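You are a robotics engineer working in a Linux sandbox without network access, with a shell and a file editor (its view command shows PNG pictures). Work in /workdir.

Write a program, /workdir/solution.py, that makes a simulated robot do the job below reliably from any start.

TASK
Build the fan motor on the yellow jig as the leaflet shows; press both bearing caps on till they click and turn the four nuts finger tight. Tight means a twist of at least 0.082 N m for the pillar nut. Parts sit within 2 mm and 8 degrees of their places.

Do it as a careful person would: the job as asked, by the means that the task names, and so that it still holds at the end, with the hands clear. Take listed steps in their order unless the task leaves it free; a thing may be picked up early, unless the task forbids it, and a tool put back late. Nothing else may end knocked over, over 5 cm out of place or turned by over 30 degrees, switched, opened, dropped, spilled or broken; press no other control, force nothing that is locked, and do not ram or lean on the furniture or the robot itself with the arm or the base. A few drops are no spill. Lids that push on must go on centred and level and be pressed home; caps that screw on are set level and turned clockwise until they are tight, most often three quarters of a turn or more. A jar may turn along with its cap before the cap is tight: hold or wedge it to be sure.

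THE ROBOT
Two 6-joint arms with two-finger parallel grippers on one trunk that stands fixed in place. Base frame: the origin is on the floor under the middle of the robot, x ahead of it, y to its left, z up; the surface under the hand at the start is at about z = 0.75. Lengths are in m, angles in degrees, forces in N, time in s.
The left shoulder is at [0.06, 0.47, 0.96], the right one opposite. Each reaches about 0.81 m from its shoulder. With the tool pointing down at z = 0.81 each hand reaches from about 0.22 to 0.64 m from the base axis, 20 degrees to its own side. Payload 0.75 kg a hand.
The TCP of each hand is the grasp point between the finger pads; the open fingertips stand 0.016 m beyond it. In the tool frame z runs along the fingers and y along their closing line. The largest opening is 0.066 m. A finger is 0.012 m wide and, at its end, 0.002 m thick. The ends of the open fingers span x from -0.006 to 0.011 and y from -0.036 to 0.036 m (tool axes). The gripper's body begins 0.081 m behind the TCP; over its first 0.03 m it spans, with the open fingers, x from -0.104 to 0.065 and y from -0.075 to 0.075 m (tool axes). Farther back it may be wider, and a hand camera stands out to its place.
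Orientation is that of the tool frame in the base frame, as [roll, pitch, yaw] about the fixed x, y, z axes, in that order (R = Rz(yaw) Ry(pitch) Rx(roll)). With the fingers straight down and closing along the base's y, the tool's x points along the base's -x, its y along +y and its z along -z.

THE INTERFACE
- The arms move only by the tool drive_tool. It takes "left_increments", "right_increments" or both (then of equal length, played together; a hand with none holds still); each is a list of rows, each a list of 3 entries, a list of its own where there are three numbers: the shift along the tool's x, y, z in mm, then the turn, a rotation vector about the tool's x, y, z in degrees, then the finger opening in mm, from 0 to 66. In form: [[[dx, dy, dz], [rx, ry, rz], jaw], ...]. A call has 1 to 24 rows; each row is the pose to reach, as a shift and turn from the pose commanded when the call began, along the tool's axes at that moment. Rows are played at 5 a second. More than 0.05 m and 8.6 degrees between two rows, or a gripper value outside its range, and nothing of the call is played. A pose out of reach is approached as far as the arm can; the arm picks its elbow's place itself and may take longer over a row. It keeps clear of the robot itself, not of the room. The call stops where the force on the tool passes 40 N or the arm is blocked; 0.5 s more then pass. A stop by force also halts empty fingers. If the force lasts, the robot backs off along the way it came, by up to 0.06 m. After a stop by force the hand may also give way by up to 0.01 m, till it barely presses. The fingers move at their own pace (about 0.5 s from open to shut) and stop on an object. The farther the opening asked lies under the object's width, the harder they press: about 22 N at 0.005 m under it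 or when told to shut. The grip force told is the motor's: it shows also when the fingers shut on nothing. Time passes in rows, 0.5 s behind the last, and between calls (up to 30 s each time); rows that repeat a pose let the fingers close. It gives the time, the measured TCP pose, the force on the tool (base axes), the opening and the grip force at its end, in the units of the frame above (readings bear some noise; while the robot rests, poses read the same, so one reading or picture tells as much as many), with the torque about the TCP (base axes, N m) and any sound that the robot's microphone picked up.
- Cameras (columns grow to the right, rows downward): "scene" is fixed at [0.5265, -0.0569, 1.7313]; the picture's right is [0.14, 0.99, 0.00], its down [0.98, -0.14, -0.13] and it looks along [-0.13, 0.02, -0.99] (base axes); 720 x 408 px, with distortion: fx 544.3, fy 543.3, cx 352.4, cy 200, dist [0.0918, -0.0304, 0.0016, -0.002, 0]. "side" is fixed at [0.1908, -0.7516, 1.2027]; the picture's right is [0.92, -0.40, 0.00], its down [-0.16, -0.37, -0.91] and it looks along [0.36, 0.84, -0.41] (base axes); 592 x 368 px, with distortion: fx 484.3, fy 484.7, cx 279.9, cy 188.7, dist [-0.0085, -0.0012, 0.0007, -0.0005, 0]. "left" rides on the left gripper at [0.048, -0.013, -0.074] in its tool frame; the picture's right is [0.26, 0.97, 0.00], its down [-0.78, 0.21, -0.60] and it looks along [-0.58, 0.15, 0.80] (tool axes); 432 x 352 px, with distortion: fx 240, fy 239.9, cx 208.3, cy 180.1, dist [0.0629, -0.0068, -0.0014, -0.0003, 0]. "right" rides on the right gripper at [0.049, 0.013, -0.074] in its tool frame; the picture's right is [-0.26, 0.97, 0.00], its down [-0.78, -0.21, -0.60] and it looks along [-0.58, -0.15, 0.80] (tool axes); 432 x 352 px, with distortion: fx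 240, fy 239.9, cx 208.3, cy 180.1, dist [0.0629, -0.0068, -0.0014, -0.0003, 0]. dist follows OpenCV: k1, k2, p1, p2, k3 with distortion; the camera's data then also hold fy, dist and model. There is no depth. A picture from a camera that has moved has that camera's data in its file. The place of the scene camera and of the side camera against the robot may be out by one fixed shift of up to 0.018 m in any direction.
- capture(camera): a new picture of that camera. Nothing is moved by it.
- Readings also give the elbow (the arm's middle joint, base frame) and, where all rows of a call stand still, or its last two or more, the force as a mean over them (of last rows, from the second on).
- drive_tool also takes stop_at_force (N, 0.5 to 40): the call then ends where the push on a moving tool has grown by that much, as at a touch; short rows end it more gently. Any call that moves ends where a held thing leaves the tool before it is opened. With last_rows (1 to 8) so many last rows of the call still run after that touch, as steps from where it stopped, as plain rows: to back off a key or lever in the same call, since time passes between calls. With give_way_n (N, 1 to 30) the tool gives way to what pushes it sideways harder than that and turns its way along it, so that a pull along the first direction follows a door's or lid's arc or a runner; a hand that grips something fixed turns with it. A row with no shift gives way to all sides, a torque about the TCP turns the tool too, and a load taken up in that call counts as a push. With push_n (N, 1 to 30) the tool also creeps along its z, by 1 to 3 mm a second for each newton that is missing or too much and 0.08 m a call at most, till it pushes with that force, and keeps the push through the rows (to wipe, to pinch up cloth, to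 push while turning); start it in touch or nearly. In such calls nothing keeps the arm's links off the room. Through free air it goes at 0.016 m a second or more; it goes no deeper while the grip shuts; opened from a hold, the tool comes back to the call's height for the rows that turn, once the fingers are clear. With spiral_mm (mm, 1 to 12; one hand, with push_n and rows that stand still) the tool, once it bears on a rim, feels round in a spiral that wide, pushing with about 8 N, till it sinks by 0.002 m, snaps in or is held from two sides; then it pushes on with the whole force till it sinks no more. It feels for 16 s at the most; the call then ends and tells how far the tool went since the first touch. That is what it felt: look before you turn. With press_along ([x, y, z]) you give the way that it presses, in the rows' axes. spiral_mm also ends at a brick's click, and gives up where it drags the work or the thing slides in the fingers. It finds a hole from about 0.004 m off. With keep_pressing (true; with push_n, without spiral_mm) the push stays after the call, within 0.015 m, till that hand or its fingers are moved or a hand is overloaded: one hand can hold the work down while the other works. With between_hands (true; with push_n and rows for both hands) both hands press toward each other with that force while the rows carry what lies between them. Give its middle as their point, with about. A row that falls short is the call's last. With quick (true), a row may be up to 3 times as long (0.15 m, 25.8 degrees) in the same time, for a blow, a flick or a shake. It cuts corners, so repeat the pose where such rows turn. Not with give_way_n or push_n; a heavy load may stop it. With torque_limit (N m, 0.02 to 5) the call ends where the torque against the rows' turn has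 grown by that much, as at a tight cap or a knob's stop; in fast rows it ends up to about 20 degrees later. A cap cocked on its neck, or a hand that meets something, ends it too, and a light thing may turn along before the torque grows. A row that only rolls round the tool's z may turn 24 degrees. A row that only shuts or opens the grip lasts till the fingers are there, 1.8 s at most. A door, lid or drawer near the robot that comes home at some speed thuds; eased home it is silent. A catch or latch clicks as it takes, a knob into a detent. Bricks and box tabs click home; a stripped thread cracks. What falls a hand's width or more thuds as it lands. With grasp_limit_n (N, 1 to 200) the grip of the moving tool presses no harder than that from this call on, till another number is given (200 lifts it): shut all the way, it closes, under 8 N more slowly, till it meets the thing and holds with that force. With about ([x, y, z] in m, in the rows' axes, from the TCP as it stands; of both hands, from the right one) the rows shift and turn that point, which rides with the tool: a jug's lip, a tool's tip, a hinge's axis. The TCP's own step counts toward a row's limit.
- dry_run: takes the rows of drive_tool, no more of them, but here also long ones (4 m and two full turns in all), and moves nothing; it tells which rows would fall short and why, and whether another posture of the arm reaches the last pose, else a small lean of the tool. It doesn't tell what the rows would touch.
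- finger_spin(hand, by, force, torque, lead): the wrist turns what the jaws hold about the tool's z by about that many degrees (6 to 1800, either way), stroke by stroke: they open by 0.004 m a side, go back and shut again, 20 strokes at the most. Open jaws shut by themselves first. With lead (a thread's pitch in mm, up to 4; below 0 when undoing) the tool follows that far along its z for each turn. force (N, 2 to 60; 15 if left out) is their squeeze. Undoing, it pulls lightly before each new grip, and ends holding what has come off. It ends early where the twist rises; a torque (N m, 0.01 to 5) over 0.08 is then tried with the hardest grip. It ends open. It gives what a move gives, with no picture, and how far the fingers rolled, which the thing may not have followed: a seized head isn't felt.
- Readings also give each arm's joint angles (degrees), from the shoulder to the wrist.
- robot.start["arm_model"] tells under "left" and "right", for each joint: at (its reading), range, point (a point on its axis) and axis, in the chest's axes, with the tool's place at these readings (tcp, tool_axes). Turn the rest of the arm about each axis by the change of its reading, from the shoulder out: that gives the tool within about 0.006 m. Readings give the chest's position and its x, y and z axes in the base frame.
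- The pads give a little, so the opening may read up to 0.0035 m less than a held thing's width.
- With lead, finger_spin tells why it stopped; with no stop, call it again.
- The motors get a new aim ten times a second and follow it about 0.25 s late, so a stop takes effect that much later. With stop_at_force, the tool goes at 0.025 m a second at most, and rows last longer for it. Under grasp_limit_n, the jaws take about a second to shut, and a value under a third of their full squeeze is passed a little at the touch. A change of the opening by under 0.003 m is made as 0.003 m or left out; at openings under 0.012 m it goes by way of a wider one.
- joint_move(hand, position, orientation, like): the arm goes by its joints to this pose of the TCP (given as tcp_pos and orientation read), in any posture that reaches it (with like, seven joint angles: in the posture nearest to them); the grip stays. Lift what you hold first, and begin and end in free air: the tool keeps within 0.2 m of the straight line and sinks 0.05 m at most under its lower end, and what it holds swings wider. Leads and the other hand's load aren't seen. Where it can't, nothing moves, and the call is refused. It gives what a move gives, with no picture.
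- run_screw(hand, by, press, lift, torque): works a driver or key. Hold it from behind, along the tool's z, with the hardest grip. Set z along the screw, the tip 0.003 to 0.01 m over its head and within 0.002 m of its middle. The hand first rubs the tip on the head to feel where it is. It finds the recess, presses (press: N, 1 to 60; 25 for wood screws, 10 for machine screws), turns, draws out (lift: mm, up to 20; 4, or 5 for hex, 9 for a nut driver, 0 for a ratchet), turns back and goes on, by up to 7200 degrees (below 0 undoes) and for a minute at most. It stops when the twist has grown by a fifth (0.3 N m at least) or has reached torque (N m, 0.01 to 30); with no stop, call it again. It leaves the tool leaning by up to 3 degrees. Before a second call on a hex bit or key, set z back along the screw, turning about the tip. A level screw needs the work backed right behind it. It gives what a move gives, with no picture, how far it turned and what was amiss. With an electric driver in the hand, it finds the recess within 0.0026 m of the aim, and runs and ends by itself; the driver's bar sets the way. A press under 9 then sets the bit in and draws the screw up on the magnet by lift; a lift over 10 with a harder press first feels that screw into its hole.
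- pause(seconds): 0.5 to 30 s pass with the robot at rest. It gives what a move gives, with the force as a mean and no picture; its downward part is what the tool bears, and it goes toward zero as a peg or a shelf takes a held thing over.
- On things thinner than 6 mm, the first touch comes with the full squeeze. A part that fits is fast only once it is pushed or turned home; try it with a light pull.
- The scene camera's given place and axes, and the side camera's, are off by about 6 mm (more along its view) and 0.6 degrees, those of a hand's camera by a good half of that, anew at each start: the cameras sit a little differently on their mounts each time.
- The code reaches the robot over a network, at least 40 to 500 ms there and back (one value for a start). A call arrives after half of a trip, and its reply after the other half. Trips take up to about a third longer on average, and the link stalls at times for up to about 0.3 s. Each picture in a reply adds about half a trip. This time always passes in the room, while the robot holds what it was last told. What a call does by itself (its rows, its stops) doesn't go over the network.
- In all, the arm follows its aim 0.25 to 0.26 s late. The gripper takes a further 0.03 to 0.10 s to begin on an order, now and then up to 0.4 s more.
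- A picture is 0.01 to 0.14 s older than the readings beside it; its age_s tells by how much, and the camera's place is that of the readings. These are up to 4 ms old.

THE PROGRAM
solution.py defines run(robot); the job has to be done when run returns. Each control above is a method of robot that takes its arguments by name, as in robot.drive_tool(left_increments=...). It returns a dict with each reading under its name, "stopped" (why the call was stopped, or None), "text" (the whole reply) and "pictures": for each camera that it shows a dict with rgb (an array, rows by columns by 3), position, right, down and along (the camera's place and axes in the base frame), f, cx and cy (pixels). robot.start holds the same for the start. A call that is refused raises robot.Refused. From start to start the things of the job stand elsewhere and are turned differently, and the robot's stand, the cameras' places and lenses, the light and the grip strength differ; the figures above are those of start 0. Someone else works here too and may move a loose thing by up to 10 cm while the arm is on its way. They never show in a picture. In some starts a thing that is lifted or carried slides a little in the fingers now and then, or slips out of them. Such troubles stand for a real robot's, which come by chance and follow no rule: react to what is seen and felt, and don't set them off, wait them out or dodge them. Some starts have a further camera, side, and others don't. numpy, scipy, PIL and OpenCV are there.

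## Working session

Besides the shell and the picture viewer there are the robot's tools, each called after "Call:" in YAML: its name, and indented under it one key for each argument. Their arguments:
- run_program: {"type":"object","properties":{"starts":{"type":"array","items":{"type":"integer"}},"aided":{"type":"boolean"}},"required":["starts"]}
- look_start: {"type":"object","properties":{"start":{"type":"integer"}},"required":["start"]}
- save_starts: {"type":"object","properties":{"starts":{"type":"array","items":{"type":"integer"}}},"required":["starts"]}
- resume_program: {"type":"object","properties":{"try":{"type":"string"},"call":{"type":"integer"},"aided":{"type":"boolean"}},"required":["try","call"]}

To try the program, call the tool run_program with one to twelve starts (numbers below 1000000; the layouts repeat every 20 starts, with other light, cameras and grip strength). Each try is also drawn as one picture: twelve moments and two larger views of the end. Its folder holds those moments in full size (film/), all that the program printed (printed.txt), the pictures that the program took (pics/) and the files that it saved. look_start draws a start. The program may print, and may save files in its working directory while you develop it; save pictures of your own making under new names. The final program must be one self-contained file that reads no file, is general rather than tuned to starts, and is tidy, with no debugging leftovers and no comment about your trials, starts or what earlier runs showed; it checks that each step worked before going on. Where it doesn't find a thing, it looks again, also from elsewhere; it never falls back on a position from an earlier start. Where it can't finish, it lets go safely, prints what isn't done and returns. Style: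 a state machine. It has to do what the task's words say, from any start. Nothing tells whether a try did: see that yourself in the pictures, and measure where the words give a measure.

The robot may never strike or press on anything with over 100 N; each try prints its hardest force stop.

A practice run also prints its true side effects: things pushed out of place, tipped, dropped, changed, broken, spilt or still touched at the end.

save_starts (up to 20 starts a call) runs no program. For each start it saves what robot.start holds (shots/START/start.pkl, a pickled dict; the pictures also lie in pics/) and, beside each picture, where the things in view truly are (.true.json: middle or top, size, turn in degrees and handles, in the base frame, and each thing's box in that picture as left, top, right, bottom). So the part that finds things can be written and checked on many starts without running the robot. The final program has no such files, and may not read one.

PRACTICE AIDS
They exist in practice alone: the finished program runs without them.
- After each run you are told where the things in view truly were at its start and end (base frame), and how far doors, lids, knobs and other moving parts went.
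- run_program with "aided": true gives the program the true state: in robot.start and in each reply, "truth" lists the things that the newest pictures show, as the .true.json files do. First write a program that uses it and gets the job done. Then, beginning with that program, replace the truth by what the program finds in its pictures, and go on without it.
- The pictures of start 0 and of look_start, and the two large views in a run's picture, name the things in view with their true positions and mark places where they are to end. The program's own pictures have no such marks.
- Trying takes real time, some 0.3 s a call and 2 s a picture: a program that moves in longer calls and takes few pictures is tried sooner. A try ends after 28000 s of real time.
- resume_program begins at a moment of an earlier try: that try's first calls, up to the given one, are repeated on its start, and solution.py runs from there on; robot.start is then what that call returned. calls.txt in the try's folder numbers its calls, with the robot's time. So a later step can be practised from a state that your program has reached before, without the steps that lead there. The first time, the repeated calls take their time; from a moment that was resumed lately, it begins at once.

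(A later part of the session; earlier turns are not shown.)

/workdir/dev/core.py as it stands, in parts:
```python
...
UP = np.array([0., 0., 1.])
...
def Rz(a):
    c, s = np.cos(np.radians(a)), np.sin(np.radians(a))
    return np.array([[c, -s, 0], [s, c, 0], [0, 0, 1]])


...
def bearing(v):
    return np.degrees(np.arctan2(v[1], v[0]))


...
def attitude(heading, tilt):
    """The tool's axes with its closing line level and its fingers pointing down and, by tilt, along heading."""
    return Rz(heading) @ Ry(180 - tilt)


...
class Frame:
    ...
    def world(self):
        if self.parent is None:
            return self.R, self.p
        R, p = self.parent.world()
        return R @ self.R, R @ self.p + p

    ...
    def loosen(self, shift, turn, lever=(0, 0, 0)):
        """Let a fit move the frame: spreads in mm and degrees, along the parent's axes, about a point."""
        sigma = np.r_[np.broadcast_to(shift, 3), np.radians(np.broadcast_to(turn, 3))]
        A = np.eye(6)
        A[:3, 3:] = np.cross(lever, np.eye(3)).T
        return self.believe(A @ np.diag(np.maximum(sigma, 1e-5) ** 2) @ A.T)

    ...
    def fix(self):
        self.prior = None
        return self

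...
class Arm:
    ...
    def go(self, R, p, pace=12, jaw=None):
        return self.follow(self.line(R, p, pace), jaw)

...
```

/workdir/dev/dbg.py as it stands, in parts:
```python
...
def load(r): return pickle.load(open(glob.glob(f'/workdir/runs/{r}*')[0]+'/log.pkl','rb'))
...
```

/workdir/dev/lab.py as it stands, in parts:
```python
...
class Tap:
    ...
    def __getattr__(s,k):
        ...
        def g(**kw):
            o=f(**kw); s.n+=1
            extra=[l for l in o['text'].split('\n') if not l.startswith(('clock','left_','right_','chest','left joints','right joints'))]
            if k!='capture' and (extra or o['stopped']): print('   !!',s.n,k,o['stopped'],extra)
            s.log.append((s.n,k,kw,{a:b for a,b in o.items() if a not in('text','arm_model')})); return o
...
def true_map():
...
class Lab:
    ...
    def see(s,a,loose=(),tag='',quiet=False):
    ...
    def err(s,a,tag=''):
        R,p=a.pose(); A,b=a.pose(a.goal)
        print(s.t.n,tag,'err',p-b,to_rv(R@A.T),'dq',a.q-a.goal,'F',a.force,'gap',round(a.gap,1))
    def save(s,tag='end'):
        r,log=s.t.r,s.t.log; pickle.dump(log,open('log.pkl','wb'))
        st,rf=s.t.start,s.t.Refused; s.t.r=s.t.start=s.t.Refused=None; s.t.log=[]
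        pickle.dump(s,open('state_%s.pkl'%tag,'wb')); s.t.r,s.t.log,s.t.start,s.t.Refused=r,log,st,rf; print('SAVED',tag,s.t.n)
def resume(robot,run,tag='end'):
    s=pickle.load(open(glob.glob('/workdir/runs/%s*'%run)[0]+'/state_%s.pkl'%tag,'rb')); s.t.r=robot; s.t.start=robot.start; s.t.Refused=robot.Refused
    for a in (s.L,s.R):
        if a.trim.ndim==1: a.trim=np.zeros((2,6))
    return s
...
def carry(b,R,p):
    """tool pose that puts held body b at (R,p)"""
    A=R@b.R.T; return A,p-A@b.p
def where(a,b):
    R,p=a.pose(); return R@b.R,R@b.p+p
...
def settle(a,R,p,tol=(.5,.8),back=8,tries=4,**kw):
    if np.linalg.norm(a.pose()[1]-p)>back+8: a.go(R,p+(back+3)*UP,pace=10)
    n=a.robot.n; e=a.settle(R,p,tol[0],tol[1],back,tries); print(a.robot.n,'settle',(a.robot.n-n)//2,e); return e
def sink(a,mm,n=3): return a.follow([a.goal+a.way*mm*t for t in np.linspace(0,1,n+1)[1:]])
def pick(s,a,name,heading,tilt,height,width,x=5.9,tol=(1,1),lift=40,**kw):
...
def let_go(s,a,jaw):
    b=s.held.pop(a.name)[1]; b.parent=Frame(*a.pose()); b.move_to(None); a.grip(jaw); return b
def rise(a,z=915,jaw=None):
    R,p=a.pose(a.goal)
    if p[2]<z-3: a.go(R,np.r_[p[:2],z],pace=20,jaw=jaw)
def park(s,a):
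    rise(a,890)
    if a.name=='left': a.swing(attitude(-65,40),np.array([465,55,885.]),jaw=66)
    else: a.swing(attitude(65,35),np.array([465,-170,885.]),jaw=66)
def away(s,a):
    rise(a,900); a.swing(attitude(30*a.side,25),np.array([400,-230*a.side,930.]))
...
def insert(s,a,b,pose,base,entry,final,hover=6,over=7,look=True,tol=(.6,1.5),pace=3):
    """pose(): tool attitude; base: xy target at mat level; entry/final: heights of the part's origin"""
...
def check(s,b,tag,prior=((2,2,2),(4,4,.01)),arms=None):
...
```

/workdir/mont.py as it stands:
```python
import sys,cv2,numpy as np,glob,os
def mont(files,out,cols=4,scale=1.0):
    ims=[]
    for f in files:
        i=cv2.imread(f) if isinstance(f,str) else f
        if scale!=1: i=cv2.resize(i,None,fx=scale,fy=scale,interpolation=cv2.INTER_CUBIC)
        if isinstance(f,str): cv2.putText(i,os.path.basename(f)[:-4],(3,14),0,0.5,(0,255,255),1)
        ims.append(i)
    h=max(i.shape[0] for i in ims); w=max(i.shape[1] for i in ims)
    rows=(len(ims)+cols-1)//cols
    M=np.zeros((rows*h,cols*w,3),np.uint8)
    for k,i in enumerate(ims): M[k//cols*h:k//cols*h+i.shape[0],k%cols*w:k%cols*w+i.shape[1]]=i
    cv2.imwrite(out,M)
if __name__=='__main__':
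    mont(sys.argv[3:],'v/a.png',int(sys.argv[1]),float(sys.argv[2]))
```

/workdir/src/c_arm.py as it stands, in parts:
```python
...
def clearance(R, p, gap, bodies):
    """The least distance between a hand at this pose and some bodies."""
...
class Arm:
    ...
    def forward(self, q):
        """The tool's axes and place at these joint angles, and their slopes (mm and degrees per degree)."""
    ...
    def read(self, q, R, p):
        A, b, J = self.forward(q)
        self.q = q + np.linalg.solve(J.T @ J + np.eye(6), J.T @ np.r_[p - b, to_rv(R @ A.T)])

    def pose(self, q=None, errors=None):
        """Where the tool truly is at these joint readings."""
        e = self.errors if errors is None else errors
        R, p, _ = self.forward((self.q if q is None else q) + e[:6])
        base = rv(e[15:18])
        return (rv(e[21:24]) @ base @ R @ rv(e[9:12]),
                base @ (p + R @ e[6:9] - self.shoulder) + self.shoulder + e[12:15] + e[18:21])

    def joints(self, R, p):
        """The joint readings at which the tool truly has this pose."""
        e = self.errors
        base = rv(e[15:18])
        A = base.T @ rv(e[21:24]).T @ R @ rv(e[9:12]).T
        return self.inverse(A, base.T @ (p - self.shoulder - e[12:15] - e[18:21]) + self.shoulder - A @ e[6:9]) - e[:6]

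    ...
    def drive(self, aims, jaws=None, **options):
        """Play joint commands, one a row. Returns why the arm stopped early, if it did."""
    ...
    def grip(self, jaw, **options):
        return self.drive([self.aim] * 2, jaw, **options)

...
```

```bash
cd /workdir && python mont.py 2 0.45 runs/023_start9/o*_low.png runs/023_start9/o*_feltL.png runs/023_start9/o*_capL.png
```

```text
(no output)
```

View /workdir/v/a.png

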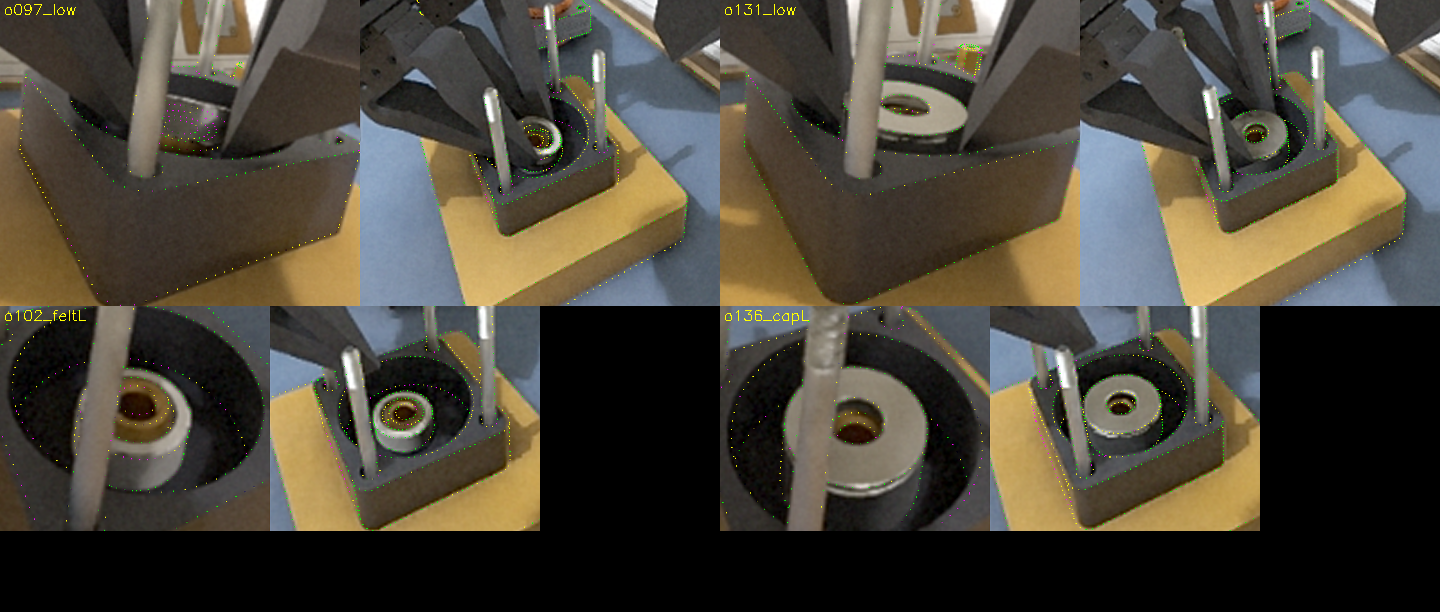

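```bash
cd /workdir && cat >> dev/lab.py <<'EOF'
STIFF=np.array([1.5,4.3,4.2,1.4,1.2,1.])
def press(s,a,b,heading,tilt,gap=18):
    A=attitude(heading,tilt); top=b.world()[1]+12.6*UP
    settle(a,A,top+2*UP-A@[10.9,0,16.1],tol=(1,1.5)); sink(a,2); q=a.q; c=a.aim
    give=-np.degrees(a.forward(q)[2][2])/1000/STIFF; last=0
    for F in (6,11,16,21,26,31):
        a.drive([c+give*f for f in np.linspace(last,F,3)[1:]]); last=F; A,p=a.pose()
        print(s.t.n,F,a.force,p+A@[10.9,0,16.1]-top,[k for k in a.reply if not k.startswith(('left','right','chest'))][3:])
        if 'click' in a.reply['text'] or a.force[2]>33: break
    a.drive([c+give*f for f in np.linspace(last,0,3)[1:]]); a.go(A,p+25*UP,pace=8)
def ferry(s,name,tilt,h,foot,lift=45,t2=22):
    L,R,W=s.L,s.R,s.W
    away(s,R)
    b=pick(s,L,name,0,tilt,h,58,lift=lift,tol=(1.2,1.2))
    spot=np.array([365,0,750.+foot])
    A,p=carry(b,np.eye(3),spot)
    L.go(A,p+55*UP,pace=20); L.go(A,p+8*UP,pace=10); s.see(L,[b.loosen((1,.3,1),(2,4,2))],tag='ferry'); A,p=carry(b,np.eye(3),spot)
    L.go(A,p-3*UP,pace=3); s.err(L,'set'); print(where(L,b)[1]); let_go(s,L,66); s.err(L,'open'); b.R=Rz(bearing(b.R[:,0]))
    rise(L,850); check(s,b,'ferried',(1.5,(3,3,3)),[L]); park(s,L)
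    return pick(s,R,name,0,t2,h,58,lift=45,tol=(1.2,1.2))
EOF
cat > solution.py <<'EOF'
import sys; sys.path.insert(0,'/workdir/dev')
from lab import *
def run(robot):
    s=resume(robot,'023'); L,R,W=s.L,s.R,s.W; J=W['jig'].p
    L.grip(18); press(s,L,W['capL'],-45,37); rise(L,860); L.grip(45); check(s,W['capL'],'pressed'); W['capL'].fix()
    b=ferry(s,'stator',29,11,7.5)
    A,p=carry(b,np.eye(3),J+118*UP)
    rise(R,p[2]); R.go(A,p,pace=20); s.see(R,[b.loosen((1,.3,1),(2,4,2))],tag='over')
    ok=insert(s,R,b,lambda:b.R.T,J,95.3,43.3)
    if ok:
        let_go(s,R,66); s.err(R,'open'); rise(R,870)
        b.R=np.eye(3); b.p=J+43.3*UP; check(s,b,'stator',(1,1)); b.fix()
    s.save()
EOF
```

```text
(no output)
```

Call:
resume_program:
  try: "023_start9"
  call: 136

```text
start 9: the program crashed; ended at 242 s after 43 calls; force stops 2, the hardest at 42 N; side effects: mo rear is still touched; picture: runs/024_start9/film.png
truly, at the start (base frame, m): rear end bell middle [0.475, 0.075, 0.768], turned -90.0 degrees; front end bell middle [0.475, -0.195, 0.769], turned -90.0 degrees; stator middle [0.585, 0.075, 0.778], turned -90.0 degrees; armature middle [0.595, 0.165, 0.825], turned -90.0 degrees; nylon spacer middle [0.595, 0.215, 0.764], turned -90.0 degrees; shaft bush middle [0.455, 0.155, 0.763], turned -90.0 degrees; felt ring middle [0.455, 0.208, 0.762], turned -90.0 degrees; shaft bush middle [0.455, -0.275, 0.763], turned -90.0 degrees; felt ring middle [0.455, -0.328, 0.762], turned -90.0 degrees; fibre washer middle [0.57, -0.175, 0.769], turned -90.0 degrees; fibre washer middle [0.57, -0.223, 0.769], turned -90.0 degrees; fibre washer middle [0.57, -0.271, 0.769], turned -90.0 degrees; fibre washer middle [0.57, -0.319,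 0.769], turned -90.0 degrees; bearing cap middle [0.515, 0.175, 0.764], turned -90.0 degrees; bearing cap middle [0.515, -0.295, 0.764], turned -90.0 degrees; pillar nut middle [0.62, -0.175, 0.769], turned -90.0 degrees
truly, at the end (base frame, m): rear end bell middle [0.519, -0.059, 0.792], turned -90.0 degrees; front end bell middle [0.474, -0.195, 0.769], turned -90.0 degrees; stator middle [0.584, 0.088, 0.778], turned -88.0 degrees; armature middle [0.593, 0.166, 0.825], turned -90.0 degrees; nylon spacer middle [0.593, 0.216, 0.764], turned -90.0 degrees; shaft bush middle [0.518, -0.059, 0.791], turned -135.0 degrees; felt ring middle [0.518, -0.059, 0.792], turned -126.0 degrees; shaft bush middle [0.455, -0.275, 0.763], turned -90.0 degrees; felt ring middle [0.455, -0.328, 0.762], turned -90.0 degrees; fibre washer middle [0.569, -0.175, 0.769], turned -90.0 degrees; fibre washer middle [0.57, -0.223, 0.769], turned -90.0 degrees; fibre washer middle [0.57, -0.271, 0.769], turned -90.0 degrees; fibre washer middle [0.57, -0.319, 0.769], turned -90.0 degrees; bearing cap middle [0.519, -0.059, 0.793], turned -126.0 degrees; bearing cap middle [0.515, -0.295, 0.764], turned -90.0 degrees; pillar nut middle [0.619, -0.174, 0.769], turned -90.0 degrees
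.28 -29.06] F [ 4.45 -4.78 -1.13] gap 66.0
   !! 171 drive_tool None ['stops so far: 2, the hardest at 42 N']
172 check ferried 0.54/0.38 at [ 69.8  145.13  -5.24] [-0.31  0.3   2.02]
   !! 173 drive_tool None ['stops so far: 2, the hardest at 42 N']
   !! 174 drive_tool None ['stops so far: 2, the hardest at 42 N']
   !! 175 drive_tool None ['stops so far: 2, the hardest at 42 N']
   !! 176 drive_tool None ['right hand out of reach, approached as far as the arm can: row 7 (row 7: joint 2 at its end (1 is at the shoulder); short by 0.007 m and 0.0 degrees)', 'stops so far: 2, the hardest at 42 N']
177 see pre 0.59 surprise [ 0.35 -0.44 -0.48] [ 0.29  0.06 -0.  ] ('stator', np.float64(0.35))
   !! 178 drive_tool None ['stops so far: 2, the hardest at 42 N']
Traceback (most recent call last):
  File "solution.py", line 6, in run
    b=ferry(s,'stator',29,11,7.5)
  File "/workdir/dev/lab.py", line 176, in ferry
    return pick(s,R,name,0,t2,h,58,lift=45,tol=(1.2,1.2))
  File "/workdir/dev/lab.py", line 94, in pick
    settle(a,R,P(),tol); a.grip(0,**kw); print('gap',a.gap,a.reply[a.name+'_finger_force'],a.force)
    ~~~~~~^^^^^^^^^^^^^
  File "/workdir/dev/lab.py", line 86, in settle
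    n=a.robot.n; e=a.settle(R,p,tol[0],tol[1],back,tries); print(a.robot.n,'settle',(a.robot.n-n)//2,e); return e
                   ~~~~~~~~^^^^^^^^^^^^^^^^^^^^^^^^^^^^^^
  File "/workdir/dev/core.py", line 613, in settle
    self.jump(q - self.way)
    ~~~~~~~~~^^^^^^^^^^^^^^
  File "/workdir/dev/core.py", line 597, in jump
    self.reply = self.robot.joint_move(hand=self.name, position=list(p / 1000), like=list(np.insert(self.aim, 2, 0)),
                 ~~~~~~~~~~~~~~~~~~~~~^^^^^^^^^^^^^^^^^^^^^^^^^^^^^^^^^^^^^^^^^^^^^^^^^^^^^^^^^^^^^^^^^^^^^^^^^^^^^^^
  File "/workdir/dev/lab.py", line 14, in g
    o=f(**kw); s.n+=1
Refused: it found no way there; nothing moved
```

```bash
cd /workdir && head -n 14 runs/024_start9/printed.txt | cut -c1-200; python mont.py 3 0.5 runs/024_start9/o*_pre.png runs/024_start9/o*_up.png runs/024_start9/o*_ferry.png runs/024_start9/o*_over.png
```

```text
140 settle 1 [ 0.64  0.47 -0.29]
142 6 [ 1.2 -1.3 10.7] [1.   0.4  1.08] ['pictures']
   !! 143 drive_tool None ['heard: snap']
143 11 [-0.8  1.4 19.2] [ 1.46  0.82 -0.04] ['heard', 'pictures']
144 16 [-0.3  1.3 25.5] [ 1.66  0.99 -0.05] ['pictures']
145 21 [ 0.2  0.2 29.7] [ 1.75  1.23 -0.07] ['pictures']
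146 26 [ 5.  -5.6 32. ] [1.65 1.6  0.4 ] ['pictures']
147 31 [ 6.6 -5.6 38.5] [1.77 1.81 0.4 ] ['pictures']
153 check pressed 0.83/0.00 0.75/0.82 at [ 0.28 -1.07 28.45] [ 0.66  0.36 -0.  ]
157 see pre 0.77 surprise [-0.14 -0.21 -0.12] [-0.07 -0.02 -0.  ] ('stator', np.float64(0.93))
162 settle 2 [ 0.14 -0.21  0.88]
gap 57.8 22.3 [-2.18  1.81  3.02]
165 see up 0.73 surprise [0.01 0.5  0.81] [0.08 0.04 0.04] ('stator', np.float64(0.76))
in hand [10.54  0.   25.05] [ 9.99 -0.04 24.9 ] [1.78 0.22 0.46][ WARN:0@0.052] global loadsave.cpp:275 findDecoder imread_('runs/024_start9/o*_over.png'): can't open/read file: check file path/integrity
Traceback (most recent call last):
  File "/workdir/mont.py", line 15, in <module>
    mont(sys.argv[3:],'v/a.png',int(sys.argv[1]),float(sys.argv[2]))
    ~~~~^^^^^^^^^^^^^^^^^^^^^^^^^^^^^^^^^^^^^^^^^^^^^^^^^^^^^^^^^^^^
  File "/workdir/mont.py", line 6, in mont
    if scale!=1: i=cv2.resize(i,None,fx=scale,fy=scale,interpolation=cv2.INTER_CUBIC)
                   ~~~~~~~~~~^^^^^^^^^^^^^^^^^^^^^^^^^^^^^^^^^^^^^^^^^^^^^^^^^^^^^^^^
cv2.error: OpenCV(4.12.0) /io/opencv/modules/imgproc/src/resize.cpp:4208: error: (-215:Assertion failed) !ssize.empty() in function 'resize'
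```

View /workdir/v/a.png

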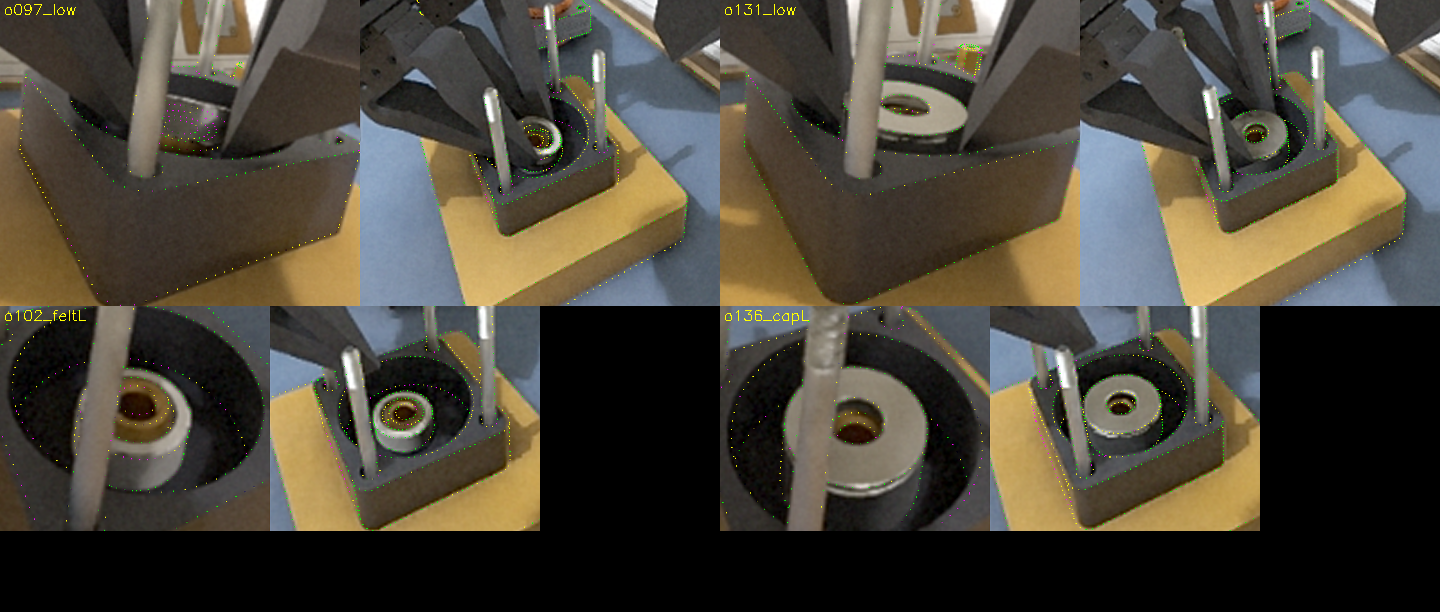

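```bash
cd /workdir && sed -n 15,24p runs/024_start9/printed.txt | cut -c1-420; python - <<'EOF'
import sys; sys.path.insert(0,'dev')
from lab import *
W=true_map()
A=attitude(0,29); p0=np.array([585,75,758+10.1+45])-A@[10,0,25]; p1=np.array([365,0,757.5+55])-A@[10,0,25]
print([round(clearance(A,p0+(p1-p0)*t,58,[W['jig']]),1) for t in np.linspace(0,1,11)])
EOF
```

```text
   !! 166 drive_tool stopped in row 2 (left hand): the force on the tool passed its limit at 40 N (the readings are from after the stop); the commanded pose is now the measured one ['stops so far: 1, the hardest at 40 N', 'stopped in row 2 (left hand): the force on the tool passed its limit at 40 N (the readings are from after the stop); the commanded pose is now the measured one']
   !! 167 drive_tool stopped in row 7 (left hand): the force on the tool passed its limit at 42 N (the readings are from after the stop); the commanded pose is now the measured one ['stops so far: 2, the hardest at 42 N', 'stopped in row 7 (left hand): the force on the tool passed its limit at 42 N (the readings are from after the stop); the commanded pose is now the measured one']
168 see ferry 0.32 surprise [-0.02 -0.24 -0.27] [-0.02  0.    0.01] ('stator', np.float64(0.36))
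   !! 169 drive_tool None ['stops so far: 2, the hardest at 42 N']
169 set err [222.7   87.25  -1.82] [ 0.32 -2.24  2.57] dq [-23.87  13.13 -26.08   8.35  -0.11 -29.36] F [ 4.6 -4.5  1.1] gap 57.6
[588.8   87.59 752.84]
   !! 170 drive_tool None ['stops so far: 2, the hardest at 42 N']
170 open err [222.27  86.04  -1.2 ] [ 0.09 -2.36  2.64] dq [-23.77  13.05 -26.     8.28  -0.28 -29.06] F [ 4.45 -4.78 -1.13] gap 66.0
   !! 171 drive_tool None ['stops so far: 2, the hardest at 42 N']
172 check ferried 0.54/0.38 at [ 69.8  145.13  -5.24] [-0.31  0.3   2.02]
[np.float64(30.0), np.float64(30.0), np.float64(30.0), np.float64(30.0), np.float64(30.0), np.float64(30.0), np.float64(30.0), np.float64(30.0), np.float64(30.0), np.float64(30.0), np.float64(30.0)]
```

```bash
cd /workdir && python mont.py 3 0.5 runs/024_start9/o157_pre.png runs/024_start9/o165_up.png runs/024_start9/o168_ferry.png; sed -n 160,170p runs/024_start9/calls.txt
```

```text
160 212.2 s joint_move
161 213.1 s joint_move
162 214.0 s joint_move
163 215.2 s drive_tool
164 217.4 s drive_tool
165 217.6 s capture
166 218.8 s drive_tool
167 220.7 s drive_tool
168 220.8 s capture
169 222.8 s drive_tool
170 224.1 s drive_tool
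```

View /workdir/v/a.png

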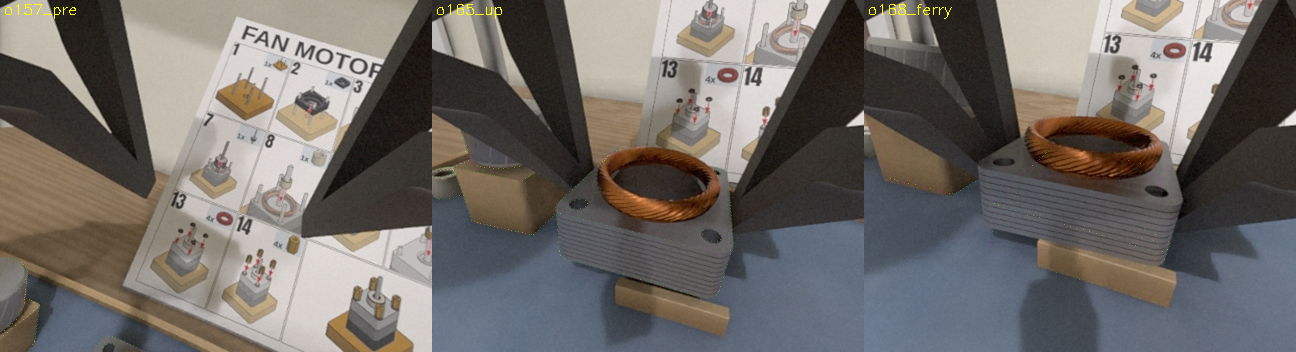

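```bash
cd /workdir && sed -n 148,160p runs/024_start9/calls.txt | tr '\n' ';'; for f in runs/024_start9/pics/*left.json; do python -c "
import json,sys; d=json.load(open('$f')); print('$f'[-14:],d['position'],d['along'],d.get('age_s'))"; done; python - <<'EOF'
import sys; sys.path.insert(0,'dev')
from lab import *
class Rb: start=None; Refused=None
s=resume(Rb(),'023'); L=s.L
A=attitude(0,29); P=np.array([585,75,758+10.1+11])-A@[5.9,0,16.1]
for z in (915,880,850,P[2]+45,P[2]+25,P[2]): 
    q=L.joints(A,np.r_[P[:2],z]); print(z,q,L.forward(q)[1])
EOF
```

```text
148 195.7 s drive_tool;149 197.5 s drive_tool;150 198.8 s drive_tool;151 200.0 s drive_tool;152 200.1 s capture;153 200.3 s capture;154 203.7 s drive_tool;155 206.7 s drive_tool;156 208.7 s drive_tool;157 208.8 s capture;158 210.4 s drive_tool;159 211.4 s joint_move;160 212.2 s joint_move;/183_left.json [0.4612, -0.0152, 0.9732] [0.7901, -0.6066, -0.0875] 0.043
/189_left.json [0.5179, 0.0532, 0.9361] [0.9595, 0.0855, -0.2684] 0.026
/198_left.json [0.5043, 0.0702, 0.8405] [0.8971, 0.1595, -0.4119] 0.026
/201_left.json [0.5065, 0.0684, 0.8144] [0.9082, 0.184, -0.376] 0.041
/205_left.json [0.5009, 0.0675, 0.874] [0.9333, 0.1402, -0.3304] 0.029
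915 [ 44.3   58.29  28.34 -24.7   73.72  42.9 ] [582.82  71.66 913.77]
880 [ 44.26  58.06  35.47 -25.6   67.26  45.52] [582.86  71.52 878.78]
850 [ 44.23  59.23  38.93 -26.41  62.96  47.41] [582.87  71.41 848.78]
841.0417540443976 [ 44.22  59.74  39.65 -26.66  61.82  47.93] [582.87  71.39 839.82]
821.0417540443976 [ 44.2   61.1   40.82 -27.23  59.48  49.05] [582.87  71.33 819.81]
796.0417540443976 [ 44.17  63.19  41.53 -27.93  56.9   50.35] [582.88  71.28 794.8 ]
```

```bash
cd /workdir && python - <<'EOF'
s=open('dev/lab.py').read()
s=s.replace("if not l.startswith(('clock','left_','right_','chest','left joints','right joints'))]","if not l.startswith(('clock','left_','right_','chest','stops so','stopped in'))]\n            if k!='capture':\n                n=kw.get('hand') or ('left' if 'left_increments' in kw else 'right')\n                print(s.n,k[:5],n[0],len(kw.get(n+'_increments',())),o['clock'],np.array(o[n+'_tcp_pos'])*1000,o[n+'_joint angles'],o[n+'_wrist_force'],o[n+'_finger_gap'],file=open('trace.txt','a'))")
s=s.replace("print('   !!',s.n,k,o['stopped'],extra)","print('   !!',s.n,k,str(o['stopped'])[:90],extra)")
open('dev/lab.py','w').write(s)
s=open('solution.py').read()
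s=s[:s.index("    b=ferry(")]+'''    s.save('pressed')
    away(s,R); b=pick(s,L,'stator',0,29,11,58,lift=45,tol=(1.2,1.2)); s.save()
'''
open('solution.py','w').write(s)
s=open('dev/lab.py').read().replace("if 'click' in a.reply['text'] or","if 'heard' in a.reply or")
open('dev/lab.py','w').write(s)
EOF
```

```text
(no output)
```

Call:
resume_program:
  try: "023_start9"
  call: 136

```text
start 9: the program ran to its end; ended at 219 s after 31 calls; force stops 0; side effects: mo stator is still touched; picture: runs/025_start9/film.png
truly, at the start (base frame, m): rear end bell middle [0.475, 0.075, 0.768], turned -90.0 degrees; front end bell middle [0.475, -0.195, 0.769], turned -90.0 degrees; stator middle [0.585, 0.075, 0.778], turned -90.0 degrees; armature middle [0.595, 0.165, 0.825], turned -90.0 degrees; nylon spacer middle [0.595, 0.215, 0.764], turned -90.0 degrees; shaft bush middle [0.455, 0.155, 0.763], turned -90.0 degrees; felt ring middle [0.455, 0.208, 0.762], turned -90.0 degrees; shaft bush middle [0.455, -0.275, 0.763], turned -90.0 degrees; felt ring middle [0.455, -0.328, 0.762], turned -90.0 degrees; fibre washer middle [0.57, -0.175, 0.769], turned -90.0 degrees; fibre washer middle [0.57, -0.223, 0.769], turned -90.0 degrees; fibre washer middle [0.57, -0.271, 0.769], turned -90.0 degrees; fibre washer middle [0.57, -0.319, 0.769], turned -90.0 degrees; bearing cap middle [0.515, 0.175, 0.764], turned -90.0 degrees; bearing cap middle [0.515, -0.295, 0.764], turned -90.0 degrees; pillar nut middle [0.62, -0.175, 0.769], turned -90.0 degrees
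truly, at the end (base frame, m): rear end bell middle [0.521, -0.06, 0.792], turned -90.0 degrees; front end bell middle [0.475, -0.195, 0.769], turned -90.0 degrees; stator middle [0.584, 0.09, 0.785], turned -89.0 degrees; armature middle [0.595, 0.165, 0.825], turned -90.0 degrees; nylon spacer middle [0.595, 0.215, 0.764], turned -90.0 degrees; shaft bush middle [0.455, -0.275, 0.763], turned -90.0 degrees; felt ring middle [0.455, -0.328, 0.762], turned -90.0 degrees; fibre washer middle [0.57, -0.175, 0.769], turned -90.0 degrees; fibre washer middle [0.57, -0.223, 0.769], turned -90.0 degrees; fibre washer middle [0.57, -0.271, 0.769], turned -90.0 degrees; fibre washer middle [0.57, -0.319, 0.769], turned -90.0 degrees; bearing cap middle [0.521, -0.061, 0.794], turned -126.0 degrees; bearing cap middle [0.515, -0.295, 0.764], turned -90.0 degrees; pillar nut middle [0.62, -0.175, 0.769], turned -90.0 degrees; pillar nut middle [0.62, -0.223, 0.769], turned -90.0 degrees; pillar nut middle [0.62, -0.271, 0.769], turned -90.0 degrees
s z of: [180.0, -170.0]"]
   !! 138 drive_tool None ["left joints allow a turn about the tool's z of: [180.0, -170.0]"]
   !! 141 joint_move None ['heard: snap']
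142 settle 2 [-0.79 -0.1  -0.28]
   !! 143 drive_tool None ["left joints allow a turn about the tool's z of: [180.0, -170.0]"]
   !! 144 drive_tool None ["left joints allow a turn about the tool's z of: [180.0, -170.0]"]
144 6 [-3.6  5.  11.6] [-0.16 -0.62  1.32] ['pictures']
   !! 145 drive_tool None ["left joints allow a turn about the tool's z of: [180.0, -170.0]"]
145 11 [-0.9  1.5 17.5] [ 0.01 -0.4   1.22] ['pictures']
   !! 146 drive_tool None ["left joints allow a turn about the tool's z of: [180.0, -170.0]"]
146 16 [ 1.6 -1.6 23.1] [ 0.08 -0.08  1.46] ['pictures']
   !! 147 drive_tool None ["left joints allow a turn about the tool's z of: [180.0, -170.0]"]
147 21 [-0.2  2.2 25.2] [0.09 0.15 1.69] ['pictures']
   !! 148 drive_tool None ["left joints allow a turn about the tool's z of: [180.0, -170.0]"]
148 26 [ 1.5  0.2 33.5] [0.01 0.47 1.65] ['pictures']
   !! 149 drive_tool None ["left joints allow a turn about the tool's z of: [180.0, -170.0]"]
   !! 150 drive_tool None ["left joints allow a turn about the tool's z of: [180.0, -170.0]"]
   !! 151 drive_tool None ["left joints allow a turn about the tool's z of: [180.0, -170.0]"]
   !! 152 drive_tool None ["left joints allow a turn about the tool's z of: [180.0, -170.0]"]
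154 check pressed 0.66/0.84 0.74/0.66 at [ 0.6  -0.99 29.08] [-0.52  0.39  0.  ]
SAVED pressed 154
   !! 155 drive_tool None ["right joints allow a turn about the tool's z of: [170.0, -180.0]"]
   !! 156 drive_tool None ["left joints allow a turn about the tool's z of: [170.0, -170.0]"]
   !! 157 drive_tool None ["left joints allow a turn about the tool's z of: [210.0, -130.0]"]
   !! 158 drive_tool None ["left joints allow a turn about the tool's z of: [220.0, -120.0]"]
159 see pre 0.76 surprise [ 0.21  0.24 -0.28] [ 0.09 -0.03 -0.11] ('stator', np.float64(0.85))
   !! 160 drive_tool None ["left joints allow a turn about the tool's z of: [220.0, -120.0]"]
164 settle 2 [0.49 0.54 0.55]
   !! 165 drive_tool None ["left joints allow a turn about the tool's z of: [220.0, -120.0]"]
gap 57.8 22.5 [-1.05  0.98  3.54]
   !! 166 drive_tool None ["left joints allow a turn about the tool's z of: [220.0, -120.0]"]
167 see up 0.71 surprise [0.07 0.53 0.5 ] [ 0.09 -0.04 -0.  ] ('stator', np.float64(0.75))
in hand [11.55  0.   25.59] [11.15  0.01 25.51] [1.99 0.03 0.45]
SAVED end 167
```

```bash
cd /workdir && tail -n 12 runs/025_start9/trace.txt
```

```text
152 drive l 2 200.2 [517.3 -65.6 858.8] [51.3, 59.7, 0.0, 38.2, -8.9, 46.1, 4.3] [6.9, -8.9, -2.6] 0.0451
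155 drive r 12 204.1 [ 401.5 -238.4  928.9] [34.4, 2.7, 0.0, 115.7, -0.8, 39.4, 3.6] [3.4, 3.0, -0.7] 0.066
156 drive l 5 205.7 [517.9 -65.7 908.2] [51.4, 58.1, 0.0, 32.0, -8.3, 53.6, 3.3] [0.8, -0.4, -1.6] 0.0451
157 drive l 11 208.5 [584.5  70.7 924.4] [44.3, 58.0, 0.0, 27.2, -24.8, 74.0, 42.6] [-1.6, 3.1, -0.9] 0.066
158 drive l 7 210.6 [584.8  74.8 817.2] [43.9, 61.6, 0.0, 40.4, -27.1, 59.8, 48.7] [-0.9, -0.4, 0.8] 0.066
160 drive l 4 212.3 [584.1  75.4 802.5] [43.9, 62.7, 0.0, 41.1, -27.6, 58.5, 49.7] [-3.3, 2.6, 1.8] 0.066
161 joint l 0 213.2 [581.3  71.1 802.8] [44.6, 62.8, 0.0, 41.0, -28.6, 58.4, 50.9] [-4.3, 5.4, 1.7] 0.066
162 joint l 0 214.0 [582.   71.9 792.6] [44.2, 63.4, 0.0, 41.5, -27.7, 57.0, 50.4] [-1.4, -0.3, 1.7] 0.066
163 joint l 0 214.9 [582.7  70.1 805. ] [44.5, 63.1, 0.0, 39.9, -28.4, 59.0, 50.6] [1.3, -1.9, -2.8] 0.066
164 joint l 0 215.8 [583.3  71.9 795.7] [44.1, 63.4, 0.0, 41.1, -27.9, 57.3, 50.2] [0.1, -0.7, 1.9] 0.066
165 drive l 2 217.0 [583.2  71.7 795.2] [44.1, 63.5, 0.0, 40.9, -27.9, 57.4, 50.2] [-0.1, -1.6, 4.1] 0.0578
166 drive l 8 219.2 [582.9  85.1 802. ] [43.3, 63.3, 0.0, 39.2, -26.4, 62.2, 47.6] [14.7, -11.0, -12.9] 0.0578
```

```bash
cd /workdir; ls; ls src dev runs; wc -l src/*.py dev/*.py
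```

```text
build.py
dev
mont.py
pics
runs
shots
solution.py
src
start0
v
dev:
__pycache__
arm.py
c1.py
c2.py
cal.py
core.py
dbg.py
f1.py
f2.py
f3.py
f4.py
f5.py
g1.py
g2.pkl
g2.py
g3.pkl
g3.py
g4.pkl
g4.py
g5.py
h1.py
h2.py
hand.py
k1.py
k2.py
k3.py
kin.py
lab.py
m1.py
m2.py
m3.py
m4.py
poses.pkl
tri.py
vis.py

runs:
002_start2
003_start2
004_start2
004_start3
004_start8
005_start2
005_start8
006_start8
007_start8
008_start8
009_start8
010_start8
011_start8
012_start8
013_start10
013_start9
014_start9
015_start9
016_start9
017_start9
018_start9
019_start9
020_start9
021_start9
022_start9
023_start9
024_start9
025_start9

src:
a_geo.py
b_vis.py
c_arm.py
d_parts.py
    51 src/a_geo.py
   391 src/b_vis.py
   264 src/c_arm.py
    38 src/d_parts.py
    55 dev/arm.py
    18 dev/c1.py
    14 dev/c2.py
    39 dev/cal.py
   750 dev/core.py
    36 dev/dbg.py
    16 dev/f1.py
    41 dev/f2.py
     7 dev/f3.py
    14 dev/f4.py
    34 dev/f5.py
    62 dev/g1.py
    18 dev/g2.py
    17 dev/g3.py
    22 dev/g4.py
    30 dev/g5.py
    13 dev/h1.py
    14 dev/h2.py
    28 dev/hand.py
    13 dev/k1.py
    15 dev/k2.py
    22 dev/k3.py
    35 dev/kin.py
   179 dev/lab.py
    22 dev/m1.py
     5 dev/m2.py
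    15 dev/m3.py
    28 dev/m4.py
    29 dev/tri.py
   416 dev/vis.py
  2751 total
```

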